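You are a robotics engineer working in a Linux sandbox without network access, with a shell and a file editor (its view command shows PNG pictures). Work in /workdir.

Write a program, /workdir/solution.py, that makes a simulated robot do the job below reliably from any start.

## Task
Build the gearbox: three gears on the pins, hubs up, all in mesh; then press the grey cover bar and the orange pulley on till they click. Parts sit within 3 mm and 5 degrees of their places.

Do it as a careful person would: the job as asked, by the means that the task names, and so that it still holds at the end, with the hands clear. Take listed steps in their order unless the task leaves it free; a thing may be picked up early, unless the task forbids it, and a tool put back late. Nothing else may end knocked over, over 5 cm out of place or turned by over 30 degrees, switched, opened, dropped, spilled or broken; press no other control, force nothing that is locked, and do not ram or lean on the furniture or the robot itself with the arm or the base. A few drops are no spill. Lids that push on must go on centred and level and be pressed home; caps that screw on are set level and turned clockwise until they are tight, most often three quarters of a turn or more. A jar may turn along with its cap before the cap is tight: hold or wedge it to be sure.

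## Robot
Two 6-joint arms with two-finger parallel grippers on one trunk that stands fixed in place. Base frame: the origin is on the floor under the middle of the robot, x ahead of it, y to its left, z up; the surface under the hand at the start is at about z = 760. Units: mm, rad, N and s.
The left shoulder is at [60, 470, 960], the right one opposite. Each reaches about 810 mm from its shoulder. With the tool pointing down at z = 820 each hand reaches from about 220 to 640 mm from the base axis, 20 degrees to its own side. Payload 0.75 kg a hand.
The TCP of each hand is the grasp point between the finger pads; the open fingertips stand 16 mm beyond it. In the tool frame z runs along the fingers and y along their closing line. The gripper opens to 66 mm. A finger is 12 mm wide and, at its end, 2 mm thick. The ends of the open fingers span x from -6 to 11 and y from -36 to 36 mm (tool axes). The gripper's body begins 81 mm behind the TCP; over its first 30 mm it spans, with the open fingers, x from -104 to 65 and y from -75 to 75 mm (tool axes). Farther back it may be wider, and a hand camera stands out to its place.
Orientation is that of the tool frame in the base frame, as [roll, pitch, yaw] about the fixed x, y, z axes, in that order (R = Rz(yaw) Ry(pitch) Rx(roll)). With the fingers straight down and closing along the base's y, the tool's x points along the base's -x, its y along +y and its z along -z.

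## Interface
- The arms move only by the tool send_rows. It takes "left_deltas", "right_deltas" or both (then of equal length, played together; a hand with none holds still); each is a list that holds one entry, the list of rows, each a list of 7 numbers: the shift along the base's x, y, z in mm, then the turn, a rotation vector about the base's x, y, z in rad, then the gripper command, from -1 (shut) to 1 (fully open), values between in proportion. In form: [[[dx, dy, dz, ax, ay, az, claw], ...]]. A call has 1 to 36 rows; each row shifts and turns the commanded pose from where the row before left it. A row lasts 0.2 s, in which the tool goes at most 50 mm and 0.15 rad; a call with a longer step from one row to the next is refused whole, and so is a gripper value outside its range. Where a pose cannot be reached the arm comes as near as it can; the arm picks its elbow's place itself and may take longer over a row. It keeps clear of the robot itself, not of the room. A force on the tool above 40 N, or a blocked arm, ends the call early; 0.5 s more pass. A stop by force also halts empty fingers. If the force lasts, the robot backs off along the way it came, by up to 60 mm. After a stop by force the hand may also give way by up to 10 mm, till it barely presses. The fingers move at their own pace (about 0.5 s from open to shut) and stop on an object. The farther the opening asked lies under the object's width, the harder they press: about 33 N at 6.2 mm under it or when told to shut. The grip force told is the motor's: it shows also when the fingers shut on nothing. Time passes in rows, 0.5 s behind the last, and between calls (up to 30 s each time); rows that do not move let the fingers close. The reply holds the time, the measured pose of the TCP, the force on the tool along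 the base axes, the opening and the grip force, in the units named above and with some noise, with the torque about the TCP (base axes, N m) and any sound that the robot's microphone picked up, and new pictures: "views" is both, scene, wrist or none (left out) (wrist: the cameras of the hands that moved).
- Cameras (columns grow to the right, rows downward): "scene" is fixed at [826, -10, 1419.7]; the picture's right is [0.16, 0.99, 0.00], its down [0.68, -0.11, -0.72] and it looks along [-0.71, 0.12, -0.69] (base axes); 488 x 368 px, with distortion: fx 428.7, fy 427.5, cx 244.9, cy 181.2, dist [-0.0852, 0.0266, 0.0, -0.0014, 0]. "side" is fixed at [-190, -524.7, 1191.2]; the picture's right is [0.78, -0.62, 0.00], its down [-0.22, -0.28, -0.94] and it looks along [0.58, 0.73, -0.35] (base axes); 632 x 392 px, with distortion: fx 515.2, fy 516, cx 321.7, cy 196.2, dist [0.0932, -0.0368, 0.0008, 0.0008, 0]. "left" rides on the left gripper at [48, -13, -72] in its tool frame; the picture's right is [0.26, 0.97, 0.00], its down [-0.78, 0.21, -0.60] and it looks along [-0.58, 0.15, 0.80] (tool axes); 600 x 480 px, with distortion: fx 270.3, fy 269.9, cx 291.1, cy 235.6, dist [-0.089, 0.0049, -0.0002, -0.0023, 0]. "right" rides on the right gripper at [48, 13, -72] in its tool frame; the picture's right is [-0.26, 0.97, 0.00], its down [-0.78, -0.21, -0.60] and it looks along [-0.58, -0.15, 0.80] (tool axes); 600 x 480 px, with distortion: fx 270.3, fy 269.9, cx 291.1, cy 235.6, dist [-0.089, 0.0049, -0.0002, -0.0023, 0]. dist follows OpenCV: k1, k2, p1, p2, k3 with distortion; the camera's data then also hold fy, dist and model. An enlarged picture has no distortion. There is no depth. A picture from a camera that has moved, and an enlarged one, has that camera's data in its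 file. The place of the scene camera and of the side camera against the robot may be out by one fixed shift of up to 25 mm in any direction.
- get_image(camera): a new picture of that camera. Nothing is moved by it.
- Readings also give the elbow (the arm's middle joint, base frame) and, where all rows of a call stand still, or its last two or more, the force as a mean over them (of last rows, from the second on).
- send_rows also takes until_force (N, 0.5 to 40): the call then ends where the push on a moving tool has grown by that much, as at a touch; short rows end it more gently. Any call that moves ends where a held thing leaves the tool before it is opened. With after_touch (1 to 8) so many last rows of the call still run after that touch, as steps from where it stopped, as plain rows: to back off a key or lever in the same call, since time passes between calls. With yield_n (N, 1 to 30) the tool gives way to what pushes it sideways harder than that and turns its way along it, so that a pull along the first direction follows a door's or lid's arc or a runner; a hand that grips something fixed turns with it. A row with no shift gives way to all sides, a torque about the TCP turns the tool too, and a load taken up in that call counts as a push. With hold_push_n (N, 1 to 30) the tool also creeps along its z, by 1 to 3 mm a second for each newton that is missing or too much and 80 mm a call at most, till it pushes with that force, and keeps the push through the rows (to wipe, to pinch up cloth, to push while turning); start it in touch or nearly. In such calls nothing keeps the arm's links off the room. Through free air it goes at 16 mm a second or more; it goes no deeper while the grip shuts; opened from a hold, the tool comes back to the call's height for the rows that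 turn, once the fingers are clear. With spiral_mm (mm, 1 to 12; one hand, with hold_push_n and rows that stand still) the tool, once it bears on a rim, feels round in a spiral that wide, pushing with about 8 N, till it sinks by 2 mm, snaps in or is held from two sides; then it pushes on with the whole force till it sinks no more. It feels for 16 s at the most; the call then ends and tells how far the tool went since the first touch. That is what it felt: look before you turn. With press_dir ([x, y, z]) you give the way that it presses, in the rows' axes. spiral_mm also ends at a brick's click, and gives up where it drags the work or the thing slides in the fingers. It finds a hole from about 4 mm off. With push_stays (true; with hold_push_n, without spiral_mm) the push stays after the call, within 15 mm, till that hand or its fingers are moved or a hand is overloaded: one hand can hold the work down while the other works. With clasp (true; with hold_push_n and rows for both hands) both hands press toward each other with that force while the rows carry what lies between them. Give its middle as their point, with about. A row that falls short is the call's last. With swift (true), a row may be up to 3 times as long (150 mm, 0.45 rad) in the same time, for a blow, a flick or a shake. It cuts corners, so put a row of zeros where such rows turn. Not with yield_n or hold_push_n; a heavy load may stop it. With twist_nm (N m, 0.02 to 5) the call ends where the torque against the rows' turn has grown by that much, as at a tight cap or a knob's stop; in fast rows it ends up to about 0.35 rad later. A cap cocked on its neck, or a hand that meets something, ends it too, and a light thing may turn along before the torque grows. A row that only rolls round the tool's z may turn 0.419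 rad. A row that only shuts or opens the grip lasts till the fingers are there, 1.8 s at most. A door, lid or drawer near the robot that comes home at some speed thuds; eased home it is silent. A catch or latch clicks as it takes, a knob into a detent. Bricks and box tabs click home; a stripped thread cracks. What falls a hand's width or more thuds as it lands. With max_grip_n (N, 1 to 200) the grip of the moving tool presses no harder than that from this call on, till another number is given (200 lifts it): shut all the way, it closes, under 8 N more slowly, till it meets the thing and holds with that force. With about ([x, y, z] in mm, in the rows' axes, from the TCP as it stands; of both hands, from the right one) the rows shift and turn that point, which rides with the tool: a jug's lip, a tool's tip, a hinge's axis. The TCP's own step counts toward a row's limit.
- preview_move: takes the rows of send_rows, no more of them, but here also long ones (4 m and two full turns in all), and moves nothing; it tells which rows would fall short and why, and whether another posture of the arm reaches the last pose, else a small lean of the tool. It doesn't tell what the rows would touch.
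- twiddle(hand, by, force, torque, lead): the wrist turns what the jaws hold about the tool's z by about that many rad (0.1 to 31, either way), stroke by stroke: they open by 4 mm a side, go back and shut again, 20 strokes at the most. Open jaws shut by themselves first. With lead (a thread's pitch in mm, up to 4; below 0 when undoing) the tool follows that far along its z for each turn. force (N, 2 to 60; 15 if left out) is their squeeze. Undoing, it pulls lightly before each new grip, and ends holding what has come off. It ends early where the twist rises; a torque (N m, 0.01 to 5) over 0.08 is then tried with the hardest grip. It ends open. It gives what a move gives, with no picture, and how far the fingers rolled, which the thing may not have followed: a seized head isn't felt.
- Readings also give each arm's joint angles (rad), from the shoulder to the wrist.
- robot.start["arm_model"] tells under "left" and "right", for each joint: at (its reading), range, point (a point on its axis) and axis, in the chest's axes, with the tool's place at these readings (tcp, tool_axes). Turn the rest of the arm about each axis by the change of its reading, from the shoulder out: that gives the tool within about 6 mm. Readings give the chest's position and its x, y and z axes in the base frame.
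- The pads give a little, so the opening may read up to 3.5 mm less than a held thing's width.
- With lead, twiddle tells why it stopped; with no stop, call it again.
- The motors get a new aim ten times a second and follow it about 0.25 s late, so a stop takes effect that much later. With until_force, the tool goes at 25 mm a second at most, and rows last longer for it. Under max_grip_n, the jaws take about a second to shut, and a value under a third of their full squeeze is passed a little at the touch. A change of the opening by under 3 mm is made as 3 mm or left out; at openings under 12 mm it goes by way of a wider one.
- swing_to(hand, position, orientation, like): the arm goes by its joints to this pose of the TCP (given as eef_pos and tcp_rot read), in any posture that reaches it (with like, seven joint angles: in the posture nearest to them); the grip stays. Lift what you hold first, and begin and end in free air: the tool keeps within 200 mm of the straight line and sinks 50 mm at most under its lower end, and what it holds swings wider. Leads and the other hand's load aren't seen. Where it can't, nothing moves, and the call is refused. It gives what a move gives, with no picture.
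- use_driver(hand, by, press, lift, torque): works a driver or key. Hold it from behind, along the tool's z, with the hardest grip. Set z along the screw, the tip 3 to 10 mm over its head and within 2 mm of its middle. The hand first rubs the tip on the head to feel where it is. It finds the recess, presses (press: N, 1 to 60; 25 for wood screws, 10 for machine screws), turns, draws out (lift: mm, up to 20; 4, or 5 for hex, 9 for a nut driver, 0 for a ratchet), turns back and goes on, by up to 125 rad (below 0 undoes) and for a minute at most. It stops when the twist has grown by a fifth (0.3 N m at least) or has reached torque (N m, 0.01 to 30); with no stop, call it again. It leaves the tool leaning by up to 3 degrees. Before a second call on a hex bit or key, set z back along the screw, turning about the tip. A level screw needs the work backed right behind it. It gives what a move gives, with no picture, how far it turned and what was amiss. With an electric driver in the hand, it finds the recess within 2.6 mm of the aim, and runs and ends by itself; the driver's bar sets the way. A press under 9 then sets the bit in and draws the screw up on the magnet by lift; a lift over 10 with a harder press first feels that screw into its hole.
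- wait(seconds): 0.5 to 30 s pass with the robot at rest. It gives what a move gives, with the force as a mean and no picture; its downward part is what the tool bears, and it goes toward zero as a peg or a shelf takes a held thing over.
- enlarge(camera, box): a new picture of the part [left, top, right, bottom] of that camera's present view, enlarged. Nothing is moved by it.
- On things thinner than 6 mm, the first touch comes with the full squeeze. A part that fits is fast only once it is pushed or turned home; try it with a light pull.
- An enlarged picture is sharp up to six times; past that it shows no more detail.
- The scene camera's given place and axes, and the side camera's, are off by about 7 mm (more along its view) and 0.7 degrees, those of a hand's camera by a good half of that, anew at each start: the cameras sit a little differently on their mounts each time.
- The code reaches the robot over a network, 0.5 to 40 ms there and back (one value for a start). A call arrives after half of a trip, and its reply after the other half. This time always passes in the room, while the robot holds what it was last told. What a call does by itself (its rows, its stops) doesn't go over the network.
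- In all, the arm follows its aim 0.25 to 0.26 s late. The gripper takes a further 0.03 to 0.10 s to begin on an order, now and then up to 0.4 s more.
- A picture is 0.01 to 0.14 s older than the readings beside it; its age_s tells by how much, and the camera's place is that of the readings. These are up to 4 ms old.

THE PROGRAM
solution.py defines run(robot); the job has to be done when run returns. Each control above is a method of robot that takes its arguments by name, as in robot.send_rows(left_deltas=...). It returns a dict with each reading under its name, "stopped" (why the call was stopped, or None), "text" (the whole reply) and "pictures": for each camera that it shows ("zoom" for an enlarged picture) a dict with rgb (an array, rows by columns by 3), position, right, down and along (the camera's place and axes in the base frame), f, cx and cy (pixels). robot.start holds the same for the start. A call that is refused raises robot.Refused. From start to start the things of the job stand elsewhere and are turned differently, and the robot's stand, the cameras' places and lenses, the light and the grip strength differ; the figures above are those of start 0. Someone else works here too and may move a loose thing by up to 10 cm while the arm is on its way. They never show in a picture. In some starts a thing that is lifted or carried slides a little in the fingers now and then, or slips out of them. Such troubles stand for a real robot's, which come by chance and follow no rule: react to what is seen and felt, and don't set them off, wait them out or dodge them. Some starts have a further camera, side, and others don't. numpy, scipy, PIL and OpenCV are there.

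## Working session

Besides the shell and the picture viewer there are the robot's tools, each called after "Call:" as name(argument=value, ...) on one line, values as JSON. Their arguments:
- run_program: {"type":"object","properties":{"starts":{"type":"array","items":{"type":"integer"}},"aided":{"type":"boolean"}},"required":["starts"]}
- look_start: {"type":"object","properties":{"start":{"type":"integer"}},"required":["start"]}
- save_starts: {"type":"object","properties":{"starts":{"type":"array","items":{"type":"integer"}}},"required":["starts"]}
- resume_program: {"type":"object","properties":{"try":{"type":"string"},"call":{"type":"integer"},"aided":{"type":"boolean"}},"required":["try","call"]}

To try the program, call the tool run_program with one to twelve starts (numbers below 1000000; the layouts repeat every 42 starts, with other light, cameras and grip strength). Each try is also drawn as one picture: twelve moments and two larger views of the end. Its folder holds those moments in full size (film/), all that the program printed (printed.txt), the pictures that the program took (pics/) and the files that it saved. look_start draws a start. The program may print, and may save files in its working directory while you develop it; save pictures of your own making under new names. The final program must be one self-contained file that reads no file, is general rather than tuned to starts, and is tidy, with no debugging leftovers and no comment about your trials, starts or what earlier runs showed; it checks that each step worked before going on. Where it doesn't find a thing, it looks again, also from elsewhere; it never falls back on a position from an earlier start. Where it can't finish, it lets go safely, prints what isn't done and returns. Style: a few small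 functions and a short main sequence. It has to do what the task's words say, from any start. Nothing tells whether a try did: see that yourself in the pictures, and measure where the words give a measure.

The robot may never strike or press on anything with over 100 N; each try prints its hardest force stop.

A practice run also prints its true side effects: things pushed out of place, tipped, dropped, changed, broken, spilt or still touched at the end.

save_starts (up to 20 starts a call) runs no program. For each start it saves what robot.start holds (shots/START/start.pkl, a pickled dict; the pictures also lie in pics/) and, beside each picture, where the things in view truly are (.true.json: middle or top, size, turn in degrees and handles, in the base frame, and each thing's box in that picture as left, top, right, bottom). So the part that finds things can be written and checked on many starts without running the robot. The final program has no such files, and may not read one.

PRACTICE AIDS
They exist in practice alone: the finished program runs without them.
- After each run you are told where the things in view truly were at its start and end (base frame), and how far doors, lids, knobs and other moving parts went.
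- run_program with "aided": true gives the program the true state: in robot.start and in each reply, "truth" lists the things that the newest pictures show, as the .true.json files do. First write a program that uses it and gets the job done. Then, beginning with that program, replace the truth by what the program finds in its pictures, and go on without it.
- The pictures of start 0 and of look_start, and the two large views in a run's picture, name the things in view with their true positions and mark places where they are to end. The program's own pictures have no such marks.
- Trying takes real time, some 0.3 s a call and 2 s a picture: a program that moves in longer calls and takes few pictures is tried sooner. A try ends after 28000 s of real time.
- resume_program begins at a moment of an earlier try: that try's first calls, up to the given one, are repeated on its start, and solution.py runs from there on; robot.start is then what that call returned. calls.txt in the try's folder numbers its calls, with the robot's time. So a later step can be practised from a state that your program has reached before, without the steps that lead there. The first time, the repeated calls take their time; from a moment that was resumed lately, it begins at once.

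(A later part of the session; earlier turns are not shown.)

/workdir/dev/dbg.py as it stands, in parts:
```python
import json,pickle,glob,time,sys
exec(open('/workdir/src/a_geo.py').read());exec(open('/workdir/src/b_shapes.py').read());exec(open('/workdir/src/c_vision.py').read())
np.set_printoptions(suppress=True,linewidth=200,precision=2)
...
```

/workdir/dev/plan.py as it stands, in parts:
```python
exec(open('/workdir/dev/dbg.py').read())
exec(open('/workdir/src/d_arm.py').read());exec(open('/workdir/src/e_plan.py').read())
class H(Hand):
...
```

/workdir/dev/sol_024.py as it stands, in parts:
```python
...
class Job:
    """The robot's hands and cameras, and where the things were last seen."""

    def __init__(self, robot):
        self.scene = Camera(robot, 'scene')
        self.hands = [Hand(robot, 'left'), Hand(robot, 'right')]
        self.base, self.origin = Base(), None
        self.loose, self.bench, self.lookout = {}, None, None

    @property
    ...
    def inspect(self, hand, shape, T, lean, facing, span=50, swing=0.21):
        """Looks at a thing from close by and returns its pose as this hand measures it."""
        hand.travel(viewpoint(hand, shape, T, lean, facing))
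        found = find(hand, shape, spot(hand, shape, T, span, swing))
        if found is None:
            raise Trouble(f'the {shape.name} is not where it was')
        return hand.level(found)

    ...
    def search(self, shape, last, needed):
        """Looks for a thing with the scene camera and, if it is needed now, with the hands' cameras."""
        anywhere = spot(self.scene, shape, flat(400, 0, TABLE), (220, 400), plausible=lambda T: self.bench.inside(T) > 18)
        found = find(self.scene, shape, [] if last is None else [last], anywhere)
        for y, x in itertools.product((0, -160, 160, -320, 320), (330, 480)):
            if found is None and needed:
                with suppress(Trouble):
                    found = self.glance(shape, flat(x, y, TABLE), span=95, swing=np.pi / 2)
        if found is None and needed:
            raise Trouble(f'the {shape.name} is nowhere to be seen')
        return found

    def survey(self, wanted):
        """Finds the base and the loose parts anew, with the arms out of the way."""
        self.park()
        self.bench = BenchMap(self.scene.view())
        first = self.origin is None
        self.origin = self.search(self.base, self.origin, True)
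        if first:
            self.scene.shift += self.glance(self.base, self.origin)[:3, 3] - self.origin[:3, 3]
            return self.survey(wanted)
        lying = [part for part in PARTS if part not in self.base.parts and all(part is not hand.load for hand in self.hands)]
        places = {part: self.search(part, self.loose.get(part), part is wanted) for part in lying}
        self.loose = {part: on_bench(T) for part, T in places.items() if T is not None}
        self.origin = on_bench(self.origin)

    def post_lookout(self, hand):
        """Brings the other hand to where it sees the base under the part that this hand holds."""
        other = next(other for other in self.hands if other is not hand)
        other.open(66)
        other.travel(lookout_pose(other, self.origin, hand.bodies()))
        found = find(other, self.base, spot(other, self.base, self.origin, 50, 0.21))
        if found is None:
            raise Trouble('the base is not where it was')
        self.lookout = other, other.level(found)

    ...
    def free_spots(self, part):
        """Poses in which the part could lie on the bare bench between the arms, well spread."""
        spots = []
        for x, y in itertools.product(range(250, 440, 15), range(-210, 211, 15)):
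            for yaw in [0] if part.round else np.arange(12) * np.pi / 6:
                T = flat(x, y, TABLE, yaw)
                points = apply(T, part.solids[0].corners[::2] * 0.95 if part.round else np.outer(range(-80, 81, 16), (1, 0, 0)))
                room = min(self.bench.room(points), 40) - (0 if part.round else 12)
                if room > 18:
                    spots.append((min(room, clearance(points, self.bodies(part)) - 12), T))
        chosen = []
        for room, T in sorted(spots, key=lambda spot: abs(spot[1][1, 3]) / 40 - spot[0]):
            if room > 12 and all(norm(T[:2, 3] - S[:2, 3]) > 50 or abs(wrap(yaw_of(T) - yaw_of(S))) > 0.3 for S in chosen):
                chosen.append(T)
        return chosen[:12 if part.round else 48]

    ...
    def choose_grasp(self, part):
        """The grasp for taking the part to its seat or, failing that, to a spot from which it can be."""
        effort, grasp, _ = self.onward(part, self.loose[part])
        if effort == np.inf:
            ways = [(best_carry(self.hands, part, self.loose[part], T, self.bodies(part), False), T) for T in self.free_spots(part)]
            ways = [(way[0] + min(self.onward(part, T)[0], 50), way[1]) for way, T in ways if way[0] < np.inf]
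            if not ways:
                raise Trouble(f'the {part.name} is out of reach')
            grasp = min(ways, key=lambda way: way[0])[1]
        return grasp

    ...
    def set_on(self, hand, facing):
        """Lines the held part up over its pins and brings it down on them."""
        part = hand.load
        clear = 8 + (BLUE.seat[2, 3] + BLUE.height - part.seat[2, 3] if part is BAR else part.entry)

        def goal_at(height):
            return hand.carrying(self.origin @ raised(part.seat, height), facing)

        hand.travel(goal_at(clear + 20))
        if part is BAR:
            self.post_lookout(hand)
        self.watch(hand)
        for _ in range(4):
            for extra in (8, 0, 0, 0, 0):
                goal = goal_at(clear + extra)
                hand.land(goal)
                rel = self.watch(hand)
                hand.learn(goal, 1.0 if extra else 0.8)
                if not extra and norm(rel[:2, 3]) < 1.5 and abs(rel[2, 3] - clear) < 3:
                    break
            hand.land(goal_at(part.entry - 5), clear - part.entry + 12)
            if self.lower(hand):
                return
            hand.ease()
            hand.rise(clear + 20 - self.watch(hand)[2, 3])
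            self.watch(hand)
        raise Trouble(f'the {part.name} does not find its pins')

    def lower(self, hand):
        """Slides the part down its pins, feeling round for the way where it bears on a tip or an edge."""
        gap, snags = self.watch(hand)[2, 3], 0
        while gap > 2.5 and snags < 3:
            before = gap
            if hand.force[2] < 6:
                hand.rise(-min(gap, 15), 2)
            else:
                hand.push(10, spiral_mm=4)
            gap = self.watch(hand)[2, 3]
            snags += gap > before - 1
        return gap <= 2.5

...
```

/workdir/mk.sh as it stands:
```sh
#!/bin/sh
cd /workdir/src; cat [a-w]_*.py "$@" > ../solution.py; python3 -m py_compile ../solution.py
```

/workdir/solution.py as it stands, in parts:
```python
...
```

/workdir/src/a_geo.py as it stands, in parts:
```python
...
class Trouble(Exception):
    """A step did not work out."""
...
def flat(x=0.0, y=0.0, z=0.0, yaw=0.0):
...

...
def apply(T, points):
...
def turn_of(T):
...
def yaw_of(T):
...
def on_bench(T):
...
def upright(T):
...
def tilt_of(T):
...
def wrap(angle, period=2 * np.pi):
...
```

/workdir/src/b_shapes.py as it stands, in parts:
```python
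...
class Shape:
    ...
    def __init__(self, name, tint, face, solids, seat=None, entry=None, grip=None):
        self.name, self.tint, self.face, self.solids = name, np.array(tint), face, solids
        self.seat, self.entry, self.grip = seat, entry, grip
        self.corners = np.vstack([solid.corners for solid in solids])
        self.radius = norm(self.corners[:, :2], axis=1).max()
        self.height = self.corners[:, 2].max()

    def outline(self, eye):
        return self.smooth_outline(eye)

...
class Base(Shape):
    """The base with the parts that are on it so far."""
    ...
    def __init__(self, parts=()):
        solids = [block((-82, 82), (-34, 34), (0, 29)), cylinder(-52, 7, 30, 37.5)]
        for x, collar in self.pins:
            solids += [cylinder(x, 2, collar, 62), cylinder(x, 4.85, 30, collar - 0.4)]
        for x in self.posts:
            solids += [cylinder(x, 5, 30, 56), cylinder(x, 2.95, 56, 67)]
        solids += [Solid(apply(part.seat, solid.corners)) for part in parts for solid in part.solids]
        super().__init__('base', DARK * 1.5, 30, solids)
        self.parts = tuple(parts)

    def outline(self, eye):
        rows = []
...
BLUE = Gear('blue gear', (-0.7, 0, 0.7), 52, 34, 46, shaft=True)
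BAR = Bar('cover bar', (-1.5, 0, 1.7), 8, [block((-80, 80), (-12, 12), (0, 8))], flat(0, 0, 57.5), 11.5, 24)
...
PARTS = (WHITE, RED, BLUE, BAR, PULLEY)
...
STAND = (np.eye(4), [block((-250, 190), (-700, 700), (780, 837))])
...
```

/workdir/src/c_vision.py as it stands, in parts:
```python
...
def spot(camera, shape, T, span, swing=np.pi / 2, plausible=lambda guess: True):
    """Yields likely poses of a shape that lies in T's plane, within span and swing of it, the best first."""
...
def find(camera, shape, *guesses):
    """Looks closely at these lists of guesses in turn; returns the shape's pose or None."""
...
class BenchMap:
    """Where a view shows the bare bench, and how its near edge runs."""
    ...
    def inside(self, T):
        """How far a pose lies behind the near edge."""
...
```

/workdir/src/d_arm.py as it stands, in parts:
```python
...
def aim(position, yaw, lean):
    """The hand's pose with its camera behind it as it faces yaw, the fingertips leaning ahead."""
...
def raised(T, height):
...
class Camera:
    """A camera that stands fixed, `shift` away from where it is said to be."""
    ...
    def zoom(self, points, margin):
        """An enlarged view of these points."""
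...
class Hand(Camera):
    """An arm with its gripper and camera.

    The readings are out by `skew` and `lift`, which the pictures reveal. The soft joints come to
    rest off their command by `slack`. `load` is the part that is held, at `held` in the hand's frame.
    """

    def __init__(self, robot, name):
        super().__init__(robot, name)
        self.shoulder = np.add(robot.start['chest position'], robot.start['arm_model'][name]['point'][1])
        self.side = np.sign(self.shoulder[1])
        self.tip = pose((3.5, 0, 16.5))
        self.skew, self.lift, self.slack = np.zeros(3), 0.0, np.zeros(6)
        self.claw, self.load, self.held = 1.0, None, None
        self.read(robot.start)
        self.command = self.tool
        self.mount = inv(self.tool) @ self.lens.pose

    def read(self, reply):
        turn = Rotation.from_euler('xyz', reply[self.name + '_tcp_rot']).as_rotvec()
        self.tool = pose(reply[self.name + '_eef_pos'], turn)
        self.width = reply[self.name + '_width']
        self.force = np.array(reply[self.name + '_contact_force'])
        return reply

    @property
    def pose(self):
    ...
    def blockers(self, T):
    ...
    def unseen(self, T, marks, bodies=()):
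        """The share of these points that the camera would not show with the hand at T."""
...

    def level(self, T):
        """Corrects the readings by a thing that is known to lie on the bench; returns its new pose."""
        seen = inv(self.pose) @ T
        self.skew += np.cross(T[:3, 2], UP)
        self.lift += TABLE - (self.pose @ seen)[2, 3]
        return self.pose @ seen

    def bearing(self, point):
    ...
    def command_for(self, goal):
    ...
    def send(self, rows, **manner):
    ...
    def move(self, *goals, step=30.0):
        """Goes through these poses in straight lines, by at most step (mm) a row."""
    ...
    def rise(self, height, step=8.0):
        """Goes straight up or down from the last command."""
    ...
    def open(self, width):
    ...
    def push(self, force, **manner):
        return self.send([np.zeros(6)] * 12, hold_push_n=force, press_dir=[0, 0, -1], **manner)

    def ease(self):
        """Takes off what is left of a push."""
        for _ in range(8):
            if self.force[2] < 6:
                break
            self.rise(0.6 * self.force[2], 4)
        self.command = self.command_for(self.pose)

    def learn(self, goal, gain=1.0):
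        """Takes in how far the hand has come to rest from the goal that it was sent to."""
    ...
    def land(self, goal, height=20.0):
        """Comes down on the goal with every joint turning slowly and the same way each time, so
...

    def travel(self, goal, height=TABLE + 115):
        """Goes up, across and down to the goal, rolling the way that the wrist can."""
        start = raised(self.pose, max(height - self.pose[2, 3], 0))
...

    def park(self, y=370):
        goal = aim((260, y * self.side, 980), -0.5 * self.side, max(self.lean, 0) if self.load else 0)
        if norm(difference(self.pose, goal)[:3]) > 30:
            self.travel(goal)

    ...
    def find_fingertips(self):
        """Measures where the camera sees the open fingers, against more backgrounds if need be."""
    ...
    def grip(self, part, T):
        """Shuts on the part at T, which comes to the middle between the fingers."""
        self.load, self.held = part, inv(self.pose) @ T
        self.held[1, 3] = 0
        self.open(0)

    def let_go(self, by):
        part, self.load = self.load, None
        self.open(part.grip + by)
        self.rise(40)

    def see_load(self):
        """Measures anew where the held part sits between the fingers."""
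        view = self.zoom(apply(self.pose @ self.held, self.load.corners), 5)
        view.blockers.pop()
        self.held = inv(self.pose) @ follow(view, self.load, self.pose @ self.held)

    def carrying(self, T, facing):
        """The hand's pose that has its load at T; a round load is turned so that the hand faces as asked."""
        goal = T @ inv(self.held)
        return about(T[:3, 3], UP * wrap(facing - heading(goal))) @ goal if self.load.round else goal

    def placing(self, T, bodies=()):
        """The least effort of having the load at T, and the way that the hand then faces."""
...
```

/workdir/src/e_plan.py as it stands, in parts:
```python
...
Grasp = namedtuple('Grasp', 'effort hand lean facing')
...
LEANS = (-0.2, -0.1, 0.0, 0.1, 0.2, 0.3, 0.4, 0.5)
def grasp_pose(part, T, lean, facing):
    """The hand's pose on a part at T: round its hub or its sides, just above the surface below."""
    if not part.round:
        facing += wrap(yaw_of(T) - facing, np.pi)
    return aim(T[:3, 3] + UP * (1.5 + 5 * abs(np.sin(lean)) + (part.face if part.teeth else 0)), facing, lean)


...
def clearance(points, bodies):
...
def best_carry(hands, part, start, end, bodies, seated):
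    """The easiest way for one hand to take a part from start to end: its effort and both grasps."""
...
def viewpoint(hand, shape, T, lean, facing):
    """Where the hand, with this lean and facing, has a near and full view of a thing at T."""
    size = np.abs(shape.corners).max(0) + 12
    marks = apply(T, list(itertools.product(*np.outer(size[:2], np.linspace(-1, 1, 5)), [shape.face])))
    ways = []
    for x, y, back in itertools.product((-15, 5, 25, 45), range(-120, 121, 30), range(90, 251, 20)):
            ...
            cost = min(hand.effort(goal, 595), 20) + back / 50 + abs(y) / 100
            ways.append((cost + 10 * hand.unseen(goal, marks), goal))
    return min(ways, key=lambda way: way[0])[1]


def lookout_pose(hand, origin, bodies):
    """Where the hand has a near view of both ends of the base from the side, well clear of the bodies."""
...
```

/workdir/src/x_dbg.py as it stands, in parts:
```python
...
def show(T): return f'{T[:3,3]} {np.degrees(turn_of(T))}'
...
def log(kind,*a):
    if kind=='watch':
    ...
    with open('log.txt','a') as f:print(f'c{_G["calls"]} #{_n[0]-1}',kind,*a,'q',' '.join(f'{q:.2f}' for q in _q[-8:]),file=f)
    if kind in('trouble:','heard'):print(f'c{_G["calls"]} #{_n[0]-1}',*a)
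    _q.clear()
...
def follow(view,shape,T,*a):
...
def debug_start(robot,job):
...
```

```bash
cd /workdir && python3 - <<'EOF'
def sub(p,*pairs):
    s=open(p).read()
    for a,b in pairs:
        assert s.count(a)==1,(p,a,s.count(a))
        s=s.replace(a,b)
    open(p,'w').write(s)
sub('src/b_shapes.py',
("""        self.height = self.corners[:, 2].max()
""","""        self.height = self.corners[:, 2].max()
        spread = np.outer(np.abs(self.corners[:, :2]).max(0) + 12, np.linspace(-1, 1, 5))
        self.marks = np.array(list(itertools.product(*spread, [face])))
"""),
("""        self.parts = tuple(parts)
""","""        self.parts = tuple(parts)
        self.marks = np.vstack([self.marks] + [apply(part.seat, part.marks) for part in parts[-1:]])
"""))
sub('src/e_plan.py',
("""    size = np.abs(shape.corners).max(0) + 12
    marks = apply(T, list(itertools.product(*np.outer(size[:2], np.linspace(-1, 1, 5)), [shape.face])))
""",""),
("ways.append((cost + 10 * hand.unseen(goal, marks), goal))","ways.append((cost + 14 * hand.unseen(goal, apply(T, shape.marks)), goal))"),
("""    return aim(T[:3, 3] + UP * (1.5 + 5 * abs(np.sin(lean)) + (part.face if part.teeth else 0)), facing, lean)
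""","""    height = 1.5 + 5 * abs(np.sin(lean)) + (part.face if part.teeth else 0)
    return pose(T[:3, 3], np.cross(UP, T[:3, 2])) @ aim(height * UP, facing, lean)
"""))
sub('src/d_arm.py',
("""    rest off their command by `slack`. `load` is the part that is held, at `held` in the hand's frame.
""","""    rest off their command by `slack`. `load` is the part that is held, at `held` in the hand's
    frame, and `source` is where the hand took it.
"""),
("""        self.claw, self.load, self.held = 1.0, None, None
""","""        self.load = self.held = self.source = None
        self.claw, self.clicks = 1.0, 0
"""),
("""        self.force = np.array(reply[self.name + '_contact_force'])
""","""        self.force = np.array(reply[self.name + '_contact_force'])
        self.clicks += any(sound in (reply.get('heard') or '') for sound in ('snap', 'click'))
"""),
('''    def level(self, T):
        """Corrects the readings by a thing that is known to lie on the bench; returns its new pose."""
        seen = inv(self.pose) @ T
        self.skew += np.cross(T[:3, 2], UP)
        self.lift += TABLE - (self.pose @ seen)[2, 3]
        return self.pose @ seen
''','''    def calibrate(self, shape, T, known):
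        """Corrects the readings so that a thing seen at T has its known turn and height; returns its new pose."""
        seen = inv(self.pose) @ T
        turn = np.cross(T[:3, 2], known[:3, 2]) + UP * (0 if shape.round else wrap(yaw_of(known) - yaw_of(T), np.pi))
        self.skew = turn_of(pose(turn=turn) @ pose(turn=self.skew))
        self.lift += (known - self.pose @ seen)[2, 3]
        return self.pose @ seen

    def locate(self, shape, T):
        """Finds a thing that should be near T and corrects the readings by it."""
        found = find(self, shape, spot(self, shape, T, 50, 0.21))
        if found is None:
            raise Trouble(f'the {shape.name} is not where it was')
        return self.calibrate(shape, found, T)
'''),
('''    def travel(self, goal''','''    def settle(self, goal, look, heights, tolerance, clear=20.0):
        """Lands at these heights over the goal, which look() measures anew each time, until it is on it."""
        for height in heights:
            self.land(raised(goal, height), clear)
            self.learn(raised(goal, height), 1.0 if height else 0.75)
            goal = look()
            miss = (abs(inv(goal) @ self.pose)[:3, 3] / tolerance).max()
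            log('settle', height, (inv(goal) @ self.pose)[:3, 3].round(1), self.force)
            if miss < 1:
                break
        if miss > 2:
            raise Trouble(f'the {self.name} hand does not settle')

    def travel(self, goal'''),
('''        goal = aim((260, y * self.side, 980), -0.5 * self.side, max(self.lean, 0) if self.load else 0)
''','''        x, z, lean = (310, TABLE + 75, max(self.lean, 0)) if self.load else (260, 980, 0)
        goal = aim((x, y * self.side, z), -0.5 * self.side, lean)
'''),
("""        self.load, self.held = part, inv(self.pose) @ T
""","""        self.load, self.held, self.source = part, inv(self.pose) @ T, self.pose
"""),
('''    def let_go(self, by):
        part, self.load = self.load, None
        self.open(part.grip + by)
        self.rise(40)
''','''    def let_go(self, by):
        self.ease()
        part, self.load = self.load, None
        self.open(part.grip + by)
        self.rise(40)

    def set_down(self, goal):
        """Lays the load on the bench with the hand at the goal."""
        self.travel(raised(goal, 60))
        self.land(raised(goal, 25))
        self.learn(raised(goal, 25))
        self.move(raised(goal, -6), step=2)
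        log('down', show(self.pose @ self.held), self.force)
        self.let_go(16)
'''),
('''            self.rise(0.6 * self.force[2], 4)
        self.command = self.command_for(self.pose)
''','''            self.rise(0.6 * self.force[2], 4)
'''),
('''        return self.send([np.zeros(6)] * 12, hold_push_n=force, press_dir=[0, 0, -1], **manner)
''','''        self.send([np.zeros(6)] * 12, hold_push_n=force, press_dir=[0, 0, -1], **manner)
'''),
('''            if self.force[2] < 6:
                break
            self.rise(0.6 * self.force[2], 4)
''','''            if self.force[2] < 6:
                break
            self.rise(0.6 * self.force[2], 4)
        self.command = self.command_for(self.pose)
'''))
EOF
cat > src/f_task.py <<'EOF'
# ---------------------------------------------------------------- the job

class Job:
    """The robot's hands and cameras, and where the things were last seen."""

    def __init__(self, robot):
        self.troubles = Trouble, robot.Refused
        self.scene = Camera(robot, 'scene')
        self.hands = [Hand(robot, 'left'), Hand(robot, 'right')]
        self.base, self.origin = Base(), None
        self.loose, self.bench, self.lookout = {}, None, None

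    @property
    def holder(self):
        return next((hand for hand in self.hands if hand.load), None)

    @property
    def clicks(self):
        return sum(hand.clicks for hand in self.hands)

    def bodies(self, but):
        others = [(T, part.solids) for part, T in self.loose.items() if part is not but]
        return [STAND, (self.origin, self.base.solids)] + others

    def park(self, but=None):
        self.lookout = None
        for hand in self.hands:
            if hand is not but:
                hand.park()

    def easiest(self, point):
        """The empty hand that gets to this point most easily, with its lean and facing; the other makes way."""
        ways = [Grasp(hand.effort(aim(point, hand.bearing(point), lean)), hand, lean, hand.bearing(point))
                for hand in self.hands if not hand.load for lean in LEANS[2:] + (0.65, 0.8)]
        effort, hand, lean, facing = min(ways, key=lambda way: way.effort)
        if effort == np.inf:
            raise Trouble('a place is out of reach')
        self.park(but=hand)
        hand.open(66)
        return hand, lean, facing

    # ---- looking

    def inspect(self, shape, T, hand, lean, facing):
        """Looks at a thing from close by and returns its pose as this hand measures it."""
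        hand.travel(viewpoint(hand, shape, T, lean, facing))
        return hand.locate(shape, T)

    def seek(self, shape, last):
        """Looks for a thing with the scene camera, first where it was."""
        anywhere = spot(self.scene, shape, flat(400, 0, TABLE), (220, 400), plausible=lambda T: self.bench.inside(T) > 18)
        return find(self.scene, shape, [] if last is None else [last], anywhere)

    def search(self, shape):
        """Looks for a thing all over the bench with the hands' cameras."""
        for y, x in itertools.product((0, -160, 160, -320, 320), (330, 480)):
            with suppress(Trouble):
                T = flat(x, y, TABLE)
                hand, lean, facing = self.easiest(T[:3, 3] + 90 * UP)
                hand.travel(viewpoint(hand, shape, T, lean, facing))
                found = find(hand, shape, spot(hand, shape, T, 95))
                if found is not None:
                    return on_bench(hand.calibrate(shape, found, on_bench(found)))
        raise Trouble(f'the {shape.name} is nowhere to be seen')

    def survey(self):
        """Finds the base and the loose parts anew, with the arms out of the way."""
        self.park()
        self.bench = BenchMap(self.scene.view())
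        first, found = self.origin is None, self.seek(self.base, self.origin)
        self.origin = self.search(self.base) if found is None else on_bench(found)
        if first and found is not None:
            close = self.inspect(self.base, self.origin, *self.easiest(found[:3, 3] + 90 * UP))
            self.scene.shift += (close - found)[:3, 3]
            self.origin = on_bench(close)
            return self.survey()
        away = self.base.parts + tuple(hand.load for hand in self.hands)
        places = {part: self.seek(part, self.loose.get(part)) for part in PARTS if part not in away}
        self.loose = {part: on_bench(T) for part, T in places.items() if T is not None and T[2, 3] < TABLE + 22}
        log('survey', show(self.origin), {part.name: None if T is None else T[:3, 3].round() for part, T in places.items()})

    def post_lookout(self, hand):
        """Brings the other hand to where it sees the base under the part that this hand holds."""
        other = next(other for other in self.hands if other is not hand)
        other.open(66)
        other.travel(lookout_pose(other, self.origin, hand.bodies()))
        self.lookout = other, other.locate(self.base, on_bench(self.origin))

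    def see_base(self, hand):
        self.origin = follow(hand.zoom(apply(self.origin, self.base.corners), 3), self.base, upright(self.origin), 2.7)

    def watch(self, hand):
        """Measures the held part and the base; returns how far the part is above its seat."""
        hand.see_load()
        T = hand.pose @ hand.held
        if self.lookout:
            other, origin = self.lookout
            across = origin @ inv(self.origin)
            view = other.zoom(np.vstack([apply(origin, self.base.corners), apply(across @ T, hand.load.corners)]), 8)
            view.blockers += [(across @ B, solids) for B, solids in hand.bodies()]
            seen = follow(view, hand.load, across @ T, 0.3)
            view.blockers.append((seen, hand.load.solids))
            self.lookout = other, follow(view, self.base, upright(origin), 2.7)
            self.origin = T @ inv(seen) @ self.lookout[1]
        else:
            self.see_base(hand)
        log('watch', hand, self, inv(self.origin @ hand.load.seat) @ hand.pose @ hand.held)
        return (inv(self.origin @ hand.load.seat) @ hand.pose @ hand.held)[2, 3]

    def check_seat(self, part):
        """Looks whether the part sits on its seat, and if so counts it as one with the base."""
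        base = Base(PARTS[:PARTS.index(part) + 1])
        stance = self.easiest(apply(self.origin @ part.seat, part.height * UP))
        self.origin = self.inspect(base, on_bench(self.origin), *stance)
        T = self.origin @ part.seat
        off = inv(T) @ follow(stance[0].zoom(apply(T, part.corners), 14), part, T)
        log('placed', part.name, show(off))
        if norm(off[:3, 3]) > 2.8 or tilt_of(off) > 0.08:
            raise Trouble(f'the {part.name} is not on its seat')
        self.base = base
        return stance

    # ---- fetching

    def free_spots(self, part):
        """Poses in which the part could lie on the bare bench between the arms, well spread."""
        spots = []
        for x, y in itertools.product(range(250, 440, 15), range(-210, 211, 15)):
            for yaw in [0] if part.round else np.arange(12) * np.pi / 6:
                T = flat(x, y, TABLE, yaw)
                points = apply(T, part.solids[0].corners[::2] * 0.95 if part.round else np.outer(range(-80, 81, 16), (1, 0, 0)))
                room = min(self.bench.room(points), 40) - (0 if part.round else 12)
                if room > 18:
                    spots.append((min(room, clearance(points, self.bodies(part)) - 12), T))
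        chosen = []
        for room, T in sorted(spots, key=lambda spot: abs(spot[1][1, 3]) / 40 - spot[0]):
            if room > 12 and all(norm(T[:2, 3] - S[:2, 3]) > 50 or abs(wrap(yaw_of(T) - yaw_of(S))) > 0.3 for S in chosen):
                chosen.append(T)
        return chosen[:12 if part.round else 48]

    def onward(self, part, T):
        return best_carry(self.hands, part, T, self.origin @ part.seat, self.bodies(part), True)

    def choose_grasp(self, part):
        """The grasp for taking the part to its seat or, failing that, to a spot from which it can be."""
        effort, grasp, _ = self.onward(part, self.loose[part])
        if effort == np.inf:
            ways = [(best_carry(self.hands, part, self.loose[part], T, self.bodies(part), False), T) for T in self.free_spots(part)]
            ways = [(way[0] + min(self.onward(part, T)[0], 50), way[1]) for way, T in ways if way[0] < np.inf]
            if not ways:
                raise Trouble(f'the {part.name} is out of reach')
            grasp = min(ways, key=lambda way: way[0])[1]
        return grasp

    def pick(self, part):
        _, hand, lean, facing = self.choose_grasp(part)
        log('plan', part.name, hand.name, lean, round(wrap(facing - hand.bearing(self.loose[part][:3, 3])), 1))
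        self.park(but=hand)
        hand.open(66)
        T = self.inspect(part, self.loose[part], hand, lean, facing)

        def look():
            nonlocal T
            T = hand.calibrate(part, follow(hand.zoom(apply(T, part.corners), 8), part, T), T)
            return grasp_pose(part, T, lean, facing)

        hand.open(part.grip + 16)
        hand.settle(grasp_pose(part, T, lean, facing), look, (part.height + 12, 6, 0, 0, 0, 0), (1.5, 2.5, 1.3), part.height + 16)
        hand.grip(part, T)
        hand.rise(30)
        hand.see_load()

    def put_aside(self, hand):
        """Lays the held part on a free spot from which it is easy to take to its seat, or else back."""
        part = hand.load
        ways = [(*hand.placing(T, self.bodies(part)), T) for T in self.free_spots(part)]
        ways = [(effort + min(self.onward(part, T)[0], 50), hand.carrying(T, facing)) for effort, facing, T in ways if effort < np.inf]
        hand.set_down(min(ways, key=lambda way: way[0])[1] if ways else hand.source)

    # ---- fitting

    def set_on(self, hand, facing):
        """Lines the held part up over its pins, brings it down on them and lets go."""
        part = hand.load
        clear = 8 + (BLUE.seat[2, 3] + BLUE.height - part.seat[2, 3] if part is BAR else part.entry)

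        def goal_at(height):
            return hand.carrying(self.origin @ raised(part.seat, height), facing)

        def look():
            self.watch(hand)
            return goal_at(clear)

        self.origin = self.inspect(self.base, on_bench(self.origin), hand, hand.lean, facing)
        hand.travel(goal_at(clear + 20))
        if part is BAR:
            self.post_lookout(hand)
        for _ in range(3):
            hand.settle(look(), look, (8, 0, 0, 0, 0), (1.3, 1.3, 3))
            hand.land(goal_at(part.entry - 5), clear - part.entry + 12)
            if self.lower(hand):
                return hand.let_go(8 if part.teeth else 16)
            hand.ease()
            hand.rise(clear + 20 - self.watch(hand))
        raise Trouble(f'the {part.name} does not find its pins')

    def lower(self, hand):
        """Slides the part down its pins, feeling round for the way where it bears on a tip or an edge."""
        gap, snags = self.watch(hand), 0
        while gap > 3.5 and snags < 3:
            before = gap
            if hand.force[2] < 6:
                hand.rise(-min(gap, 15), 2)
            elif snags == 0:
                hand.push(8, yield_n=3)
            else:
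                hand.push(10, spiral_mm=4)
            gap = self.watch(hand)
            snags += gap > before - 1
        return gap <= 3.5

    def press(self, part, hand, lean, facing):
        """Presses the part down with the fingertips, one on either side of its hole, until it clicks."""
        def goal():
            return aim(apply(self.origin @ part.seat, (part.height + 8) * UP), facing, lean)

        def look():
            self.see_base(hand)
            return goal()

        clicks = self.clicks
        hand.open(20 if part.round else 12)
        hand.travel(raised(goal(), 30))
        hand.settle(look(), look, (10, 0, 0, 0), (2, 2, 3))
        hand.rise(-8, 2)
        for force in (12, 20, 26, 30, 30, 30):
            if self.clicks == clicks:
                hand.push(force, yield_n=3)
                log('press', force, hand.force, hand.pose[:3, 3] - goal()[:3, 3])
        hand.ease()
        hand.rise(40)

    def mount(self, part):
        """Takes the part to its seat; returns False if it had to be laid down on the way."""
        if not self.holder:
            self.pick(part)
        hand = self.holder
        effort, facing = hand.placing(self.origin @ part.seat)
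        if effort == np.inf:
            self.put_aside(hand)
            return False
        self.set_on(hand, facing)
        return True

    def attempt(self, part, clicks):
        """Goes on with a part from wherever it is now; returns True once it is on for good."""
        self.survey()
        if self.holder or part in self.loose:
            if not self.mount(part):
                return False
        try:
            stance = self.check_seat(part)
        except Trouble as trouble:
            log('trouble:', trouble)
            self.survey()
            if part not in self.loose:
                self.loose[part] = self.search(part)
            self.pick(part)
            return False
        if not part.teeth and self.clicks == clicks:
            self.press(part, *stance)
            if self.clicks == clicks:
                raise Trouble(f'the {part.name} does not click')
        return True

    def fit(self, part):
        """Fits one part. After a failed step it looks afresh; after every third it takes the part anew."""
        clicks, reason = self.clicks, 'it cannot be brought to its seat'
        for number in range(1, 10):
            try:
                if self.holder and number % 3 == 0:
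                    self.holder.set_down(self.holder.source)
                if self.attempt(part, clicks):
                    return
            except self.troubles as trouble:
                reason = trouble
                log('trouble:', trouble)
        raise Trouble(reason)

    def finish(self):
        """Puts back what is still held and takes the hands clear."""
        if self.holder:
            with suppress(*self.troubles):
                self.holder.set_down(self.holder.source)
        self.park()


def run(robot):
    job = Job(robot)
    debug_start(robot, job)
    left = list(PARTS[len(job.base.parts):])
    try:
        for hand in job.hands:
            hand.find_fingertips()
        while left:
            job.fit(left[0])
            left.pop(0)
    except job.troubles as trouble:
        print(f'Not fitted: {", ".join(part.name for part in left)} ({trouble}).')
    job.finish()


EOF
sed -n '/def push/,/def learn/p' src/d_arm.py; ./mk.sh x_dbg.py && grep -n "level(" solution.py
```

```text
    def push(self, force, **manner):
        self.send([np.zeros(6)] * 12, hold_push_n=force, press_dir=[0, 0, -1], **manner)

    def ease(self):
        """Takes off what is left of a push."""
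        for _ in range(8):
            if self.force[2] < 6:
                break
            self.rise(0.6 * self.force[2], 4)
        self.command = self.command_for(self.pose)

    def learn(self, goal, gain=1.0):
```

```bash
cd /workdir && cat > dev/sub.py <<'EOF'
def sub(p,*pairs):
    s=open(p).read()
    for a,b in pairs:
        assert s.count(a)==1,(p,a,s.count(a))
        s=s.replace(a,b)
    open(p,'w').write(s)
def block(p,start,end,new):
    s=open(p).read();assert s.count(start)==1,(start,s.count(start));i=s.index(start);j=s.index(end,i+1)
    open(p,'w').write(s[:i]+new+s[j:])
EOF
python3 - <<'EOF'
exec(open('dev/sub.py').read())
p='src/f_task.py'
block(p,'    def check_seat(','    # ---- fetching','''    def is_seated(self, part):
        """Looks whether the part sits on its seat. If so it counts as one with the base; if it is near, as loose."""
        count = PARTS.index(part)
        self.base, whole = Base(PARTS[:count]), Base(PARTS[:count + 1])
        with suppress(Trouble):
            hand, lean, facing = self.easiest(apply(self.origin @ part.seat, part.height * UP))
            self.origin = self.inspect(whole, on_bench(self.origin), hand, lean, facing)
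            seat = self.origin @ part.seat
            T = follow(hand.zoom(apply(seat, part.corners), 14), part, seat)
            log('placed', part.name, show(inv(seat) @ T))
            if norm((T - seat)[:3, 3]) < 2.8 and tilt_of(inv(seat) @ T) < 0.08:
                self.base = whole
            else:
                self.loose[part] = T
        return self.base is whole

''')
sub(p,('''    def press(self, part, hand, lean, facing):
        """Presses the part down with the fingertips, one on either side of its hole, until it clicks."""
        def goal():''','''    def press(self, part):
        """Presses the part down with the fingertips, one on either side of its hole, until it clicks."""
        hand, lean, facing = self.easiest(apply(self.origin @ part.seat, part.height * UP))

        def goal():'''),
('''        hand.ease()
        hand.rise(40)
''','''        hand.ease()
        hand.rise(40)
        if self.clicks == clicks:
            raise Trouble(f'the {part.name} does not click')
'''),
('''        hand.rise(30)
        hand.see_load()
''','''        del self.loose[part]
        hand.rise(30)
        hand.see_load()
'''))
block(p,'    def mount(','    def fit(','''    def attempt(self, part, clicks):
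        """Goes on with a part from wherever it is now; returns True once it is on for good."""
        self.survey()
        if not (self.holder or part in self.loose or self.is_seated(part) or part in self.loose):
            self.loose[part] = self.search(part)
        if part in self.loose:
            self.pick(part)
        if self.holder:
            effort, facing = self.holder.placing(self.origin @ part.seat)
            if effort == np.inf:
                return self.put_aside(self.holder)
            self.set_on(self.holder, facing)
            if not self.is_seated(part):
                raise Trouble(f'the {part.name} is not on its seat')
        if not part.teeth and self.clicks == clicks:
            self.press(part)
        return True

''')
EOF
./mk.sh x_dbg.py
```

```text
(no output)
```

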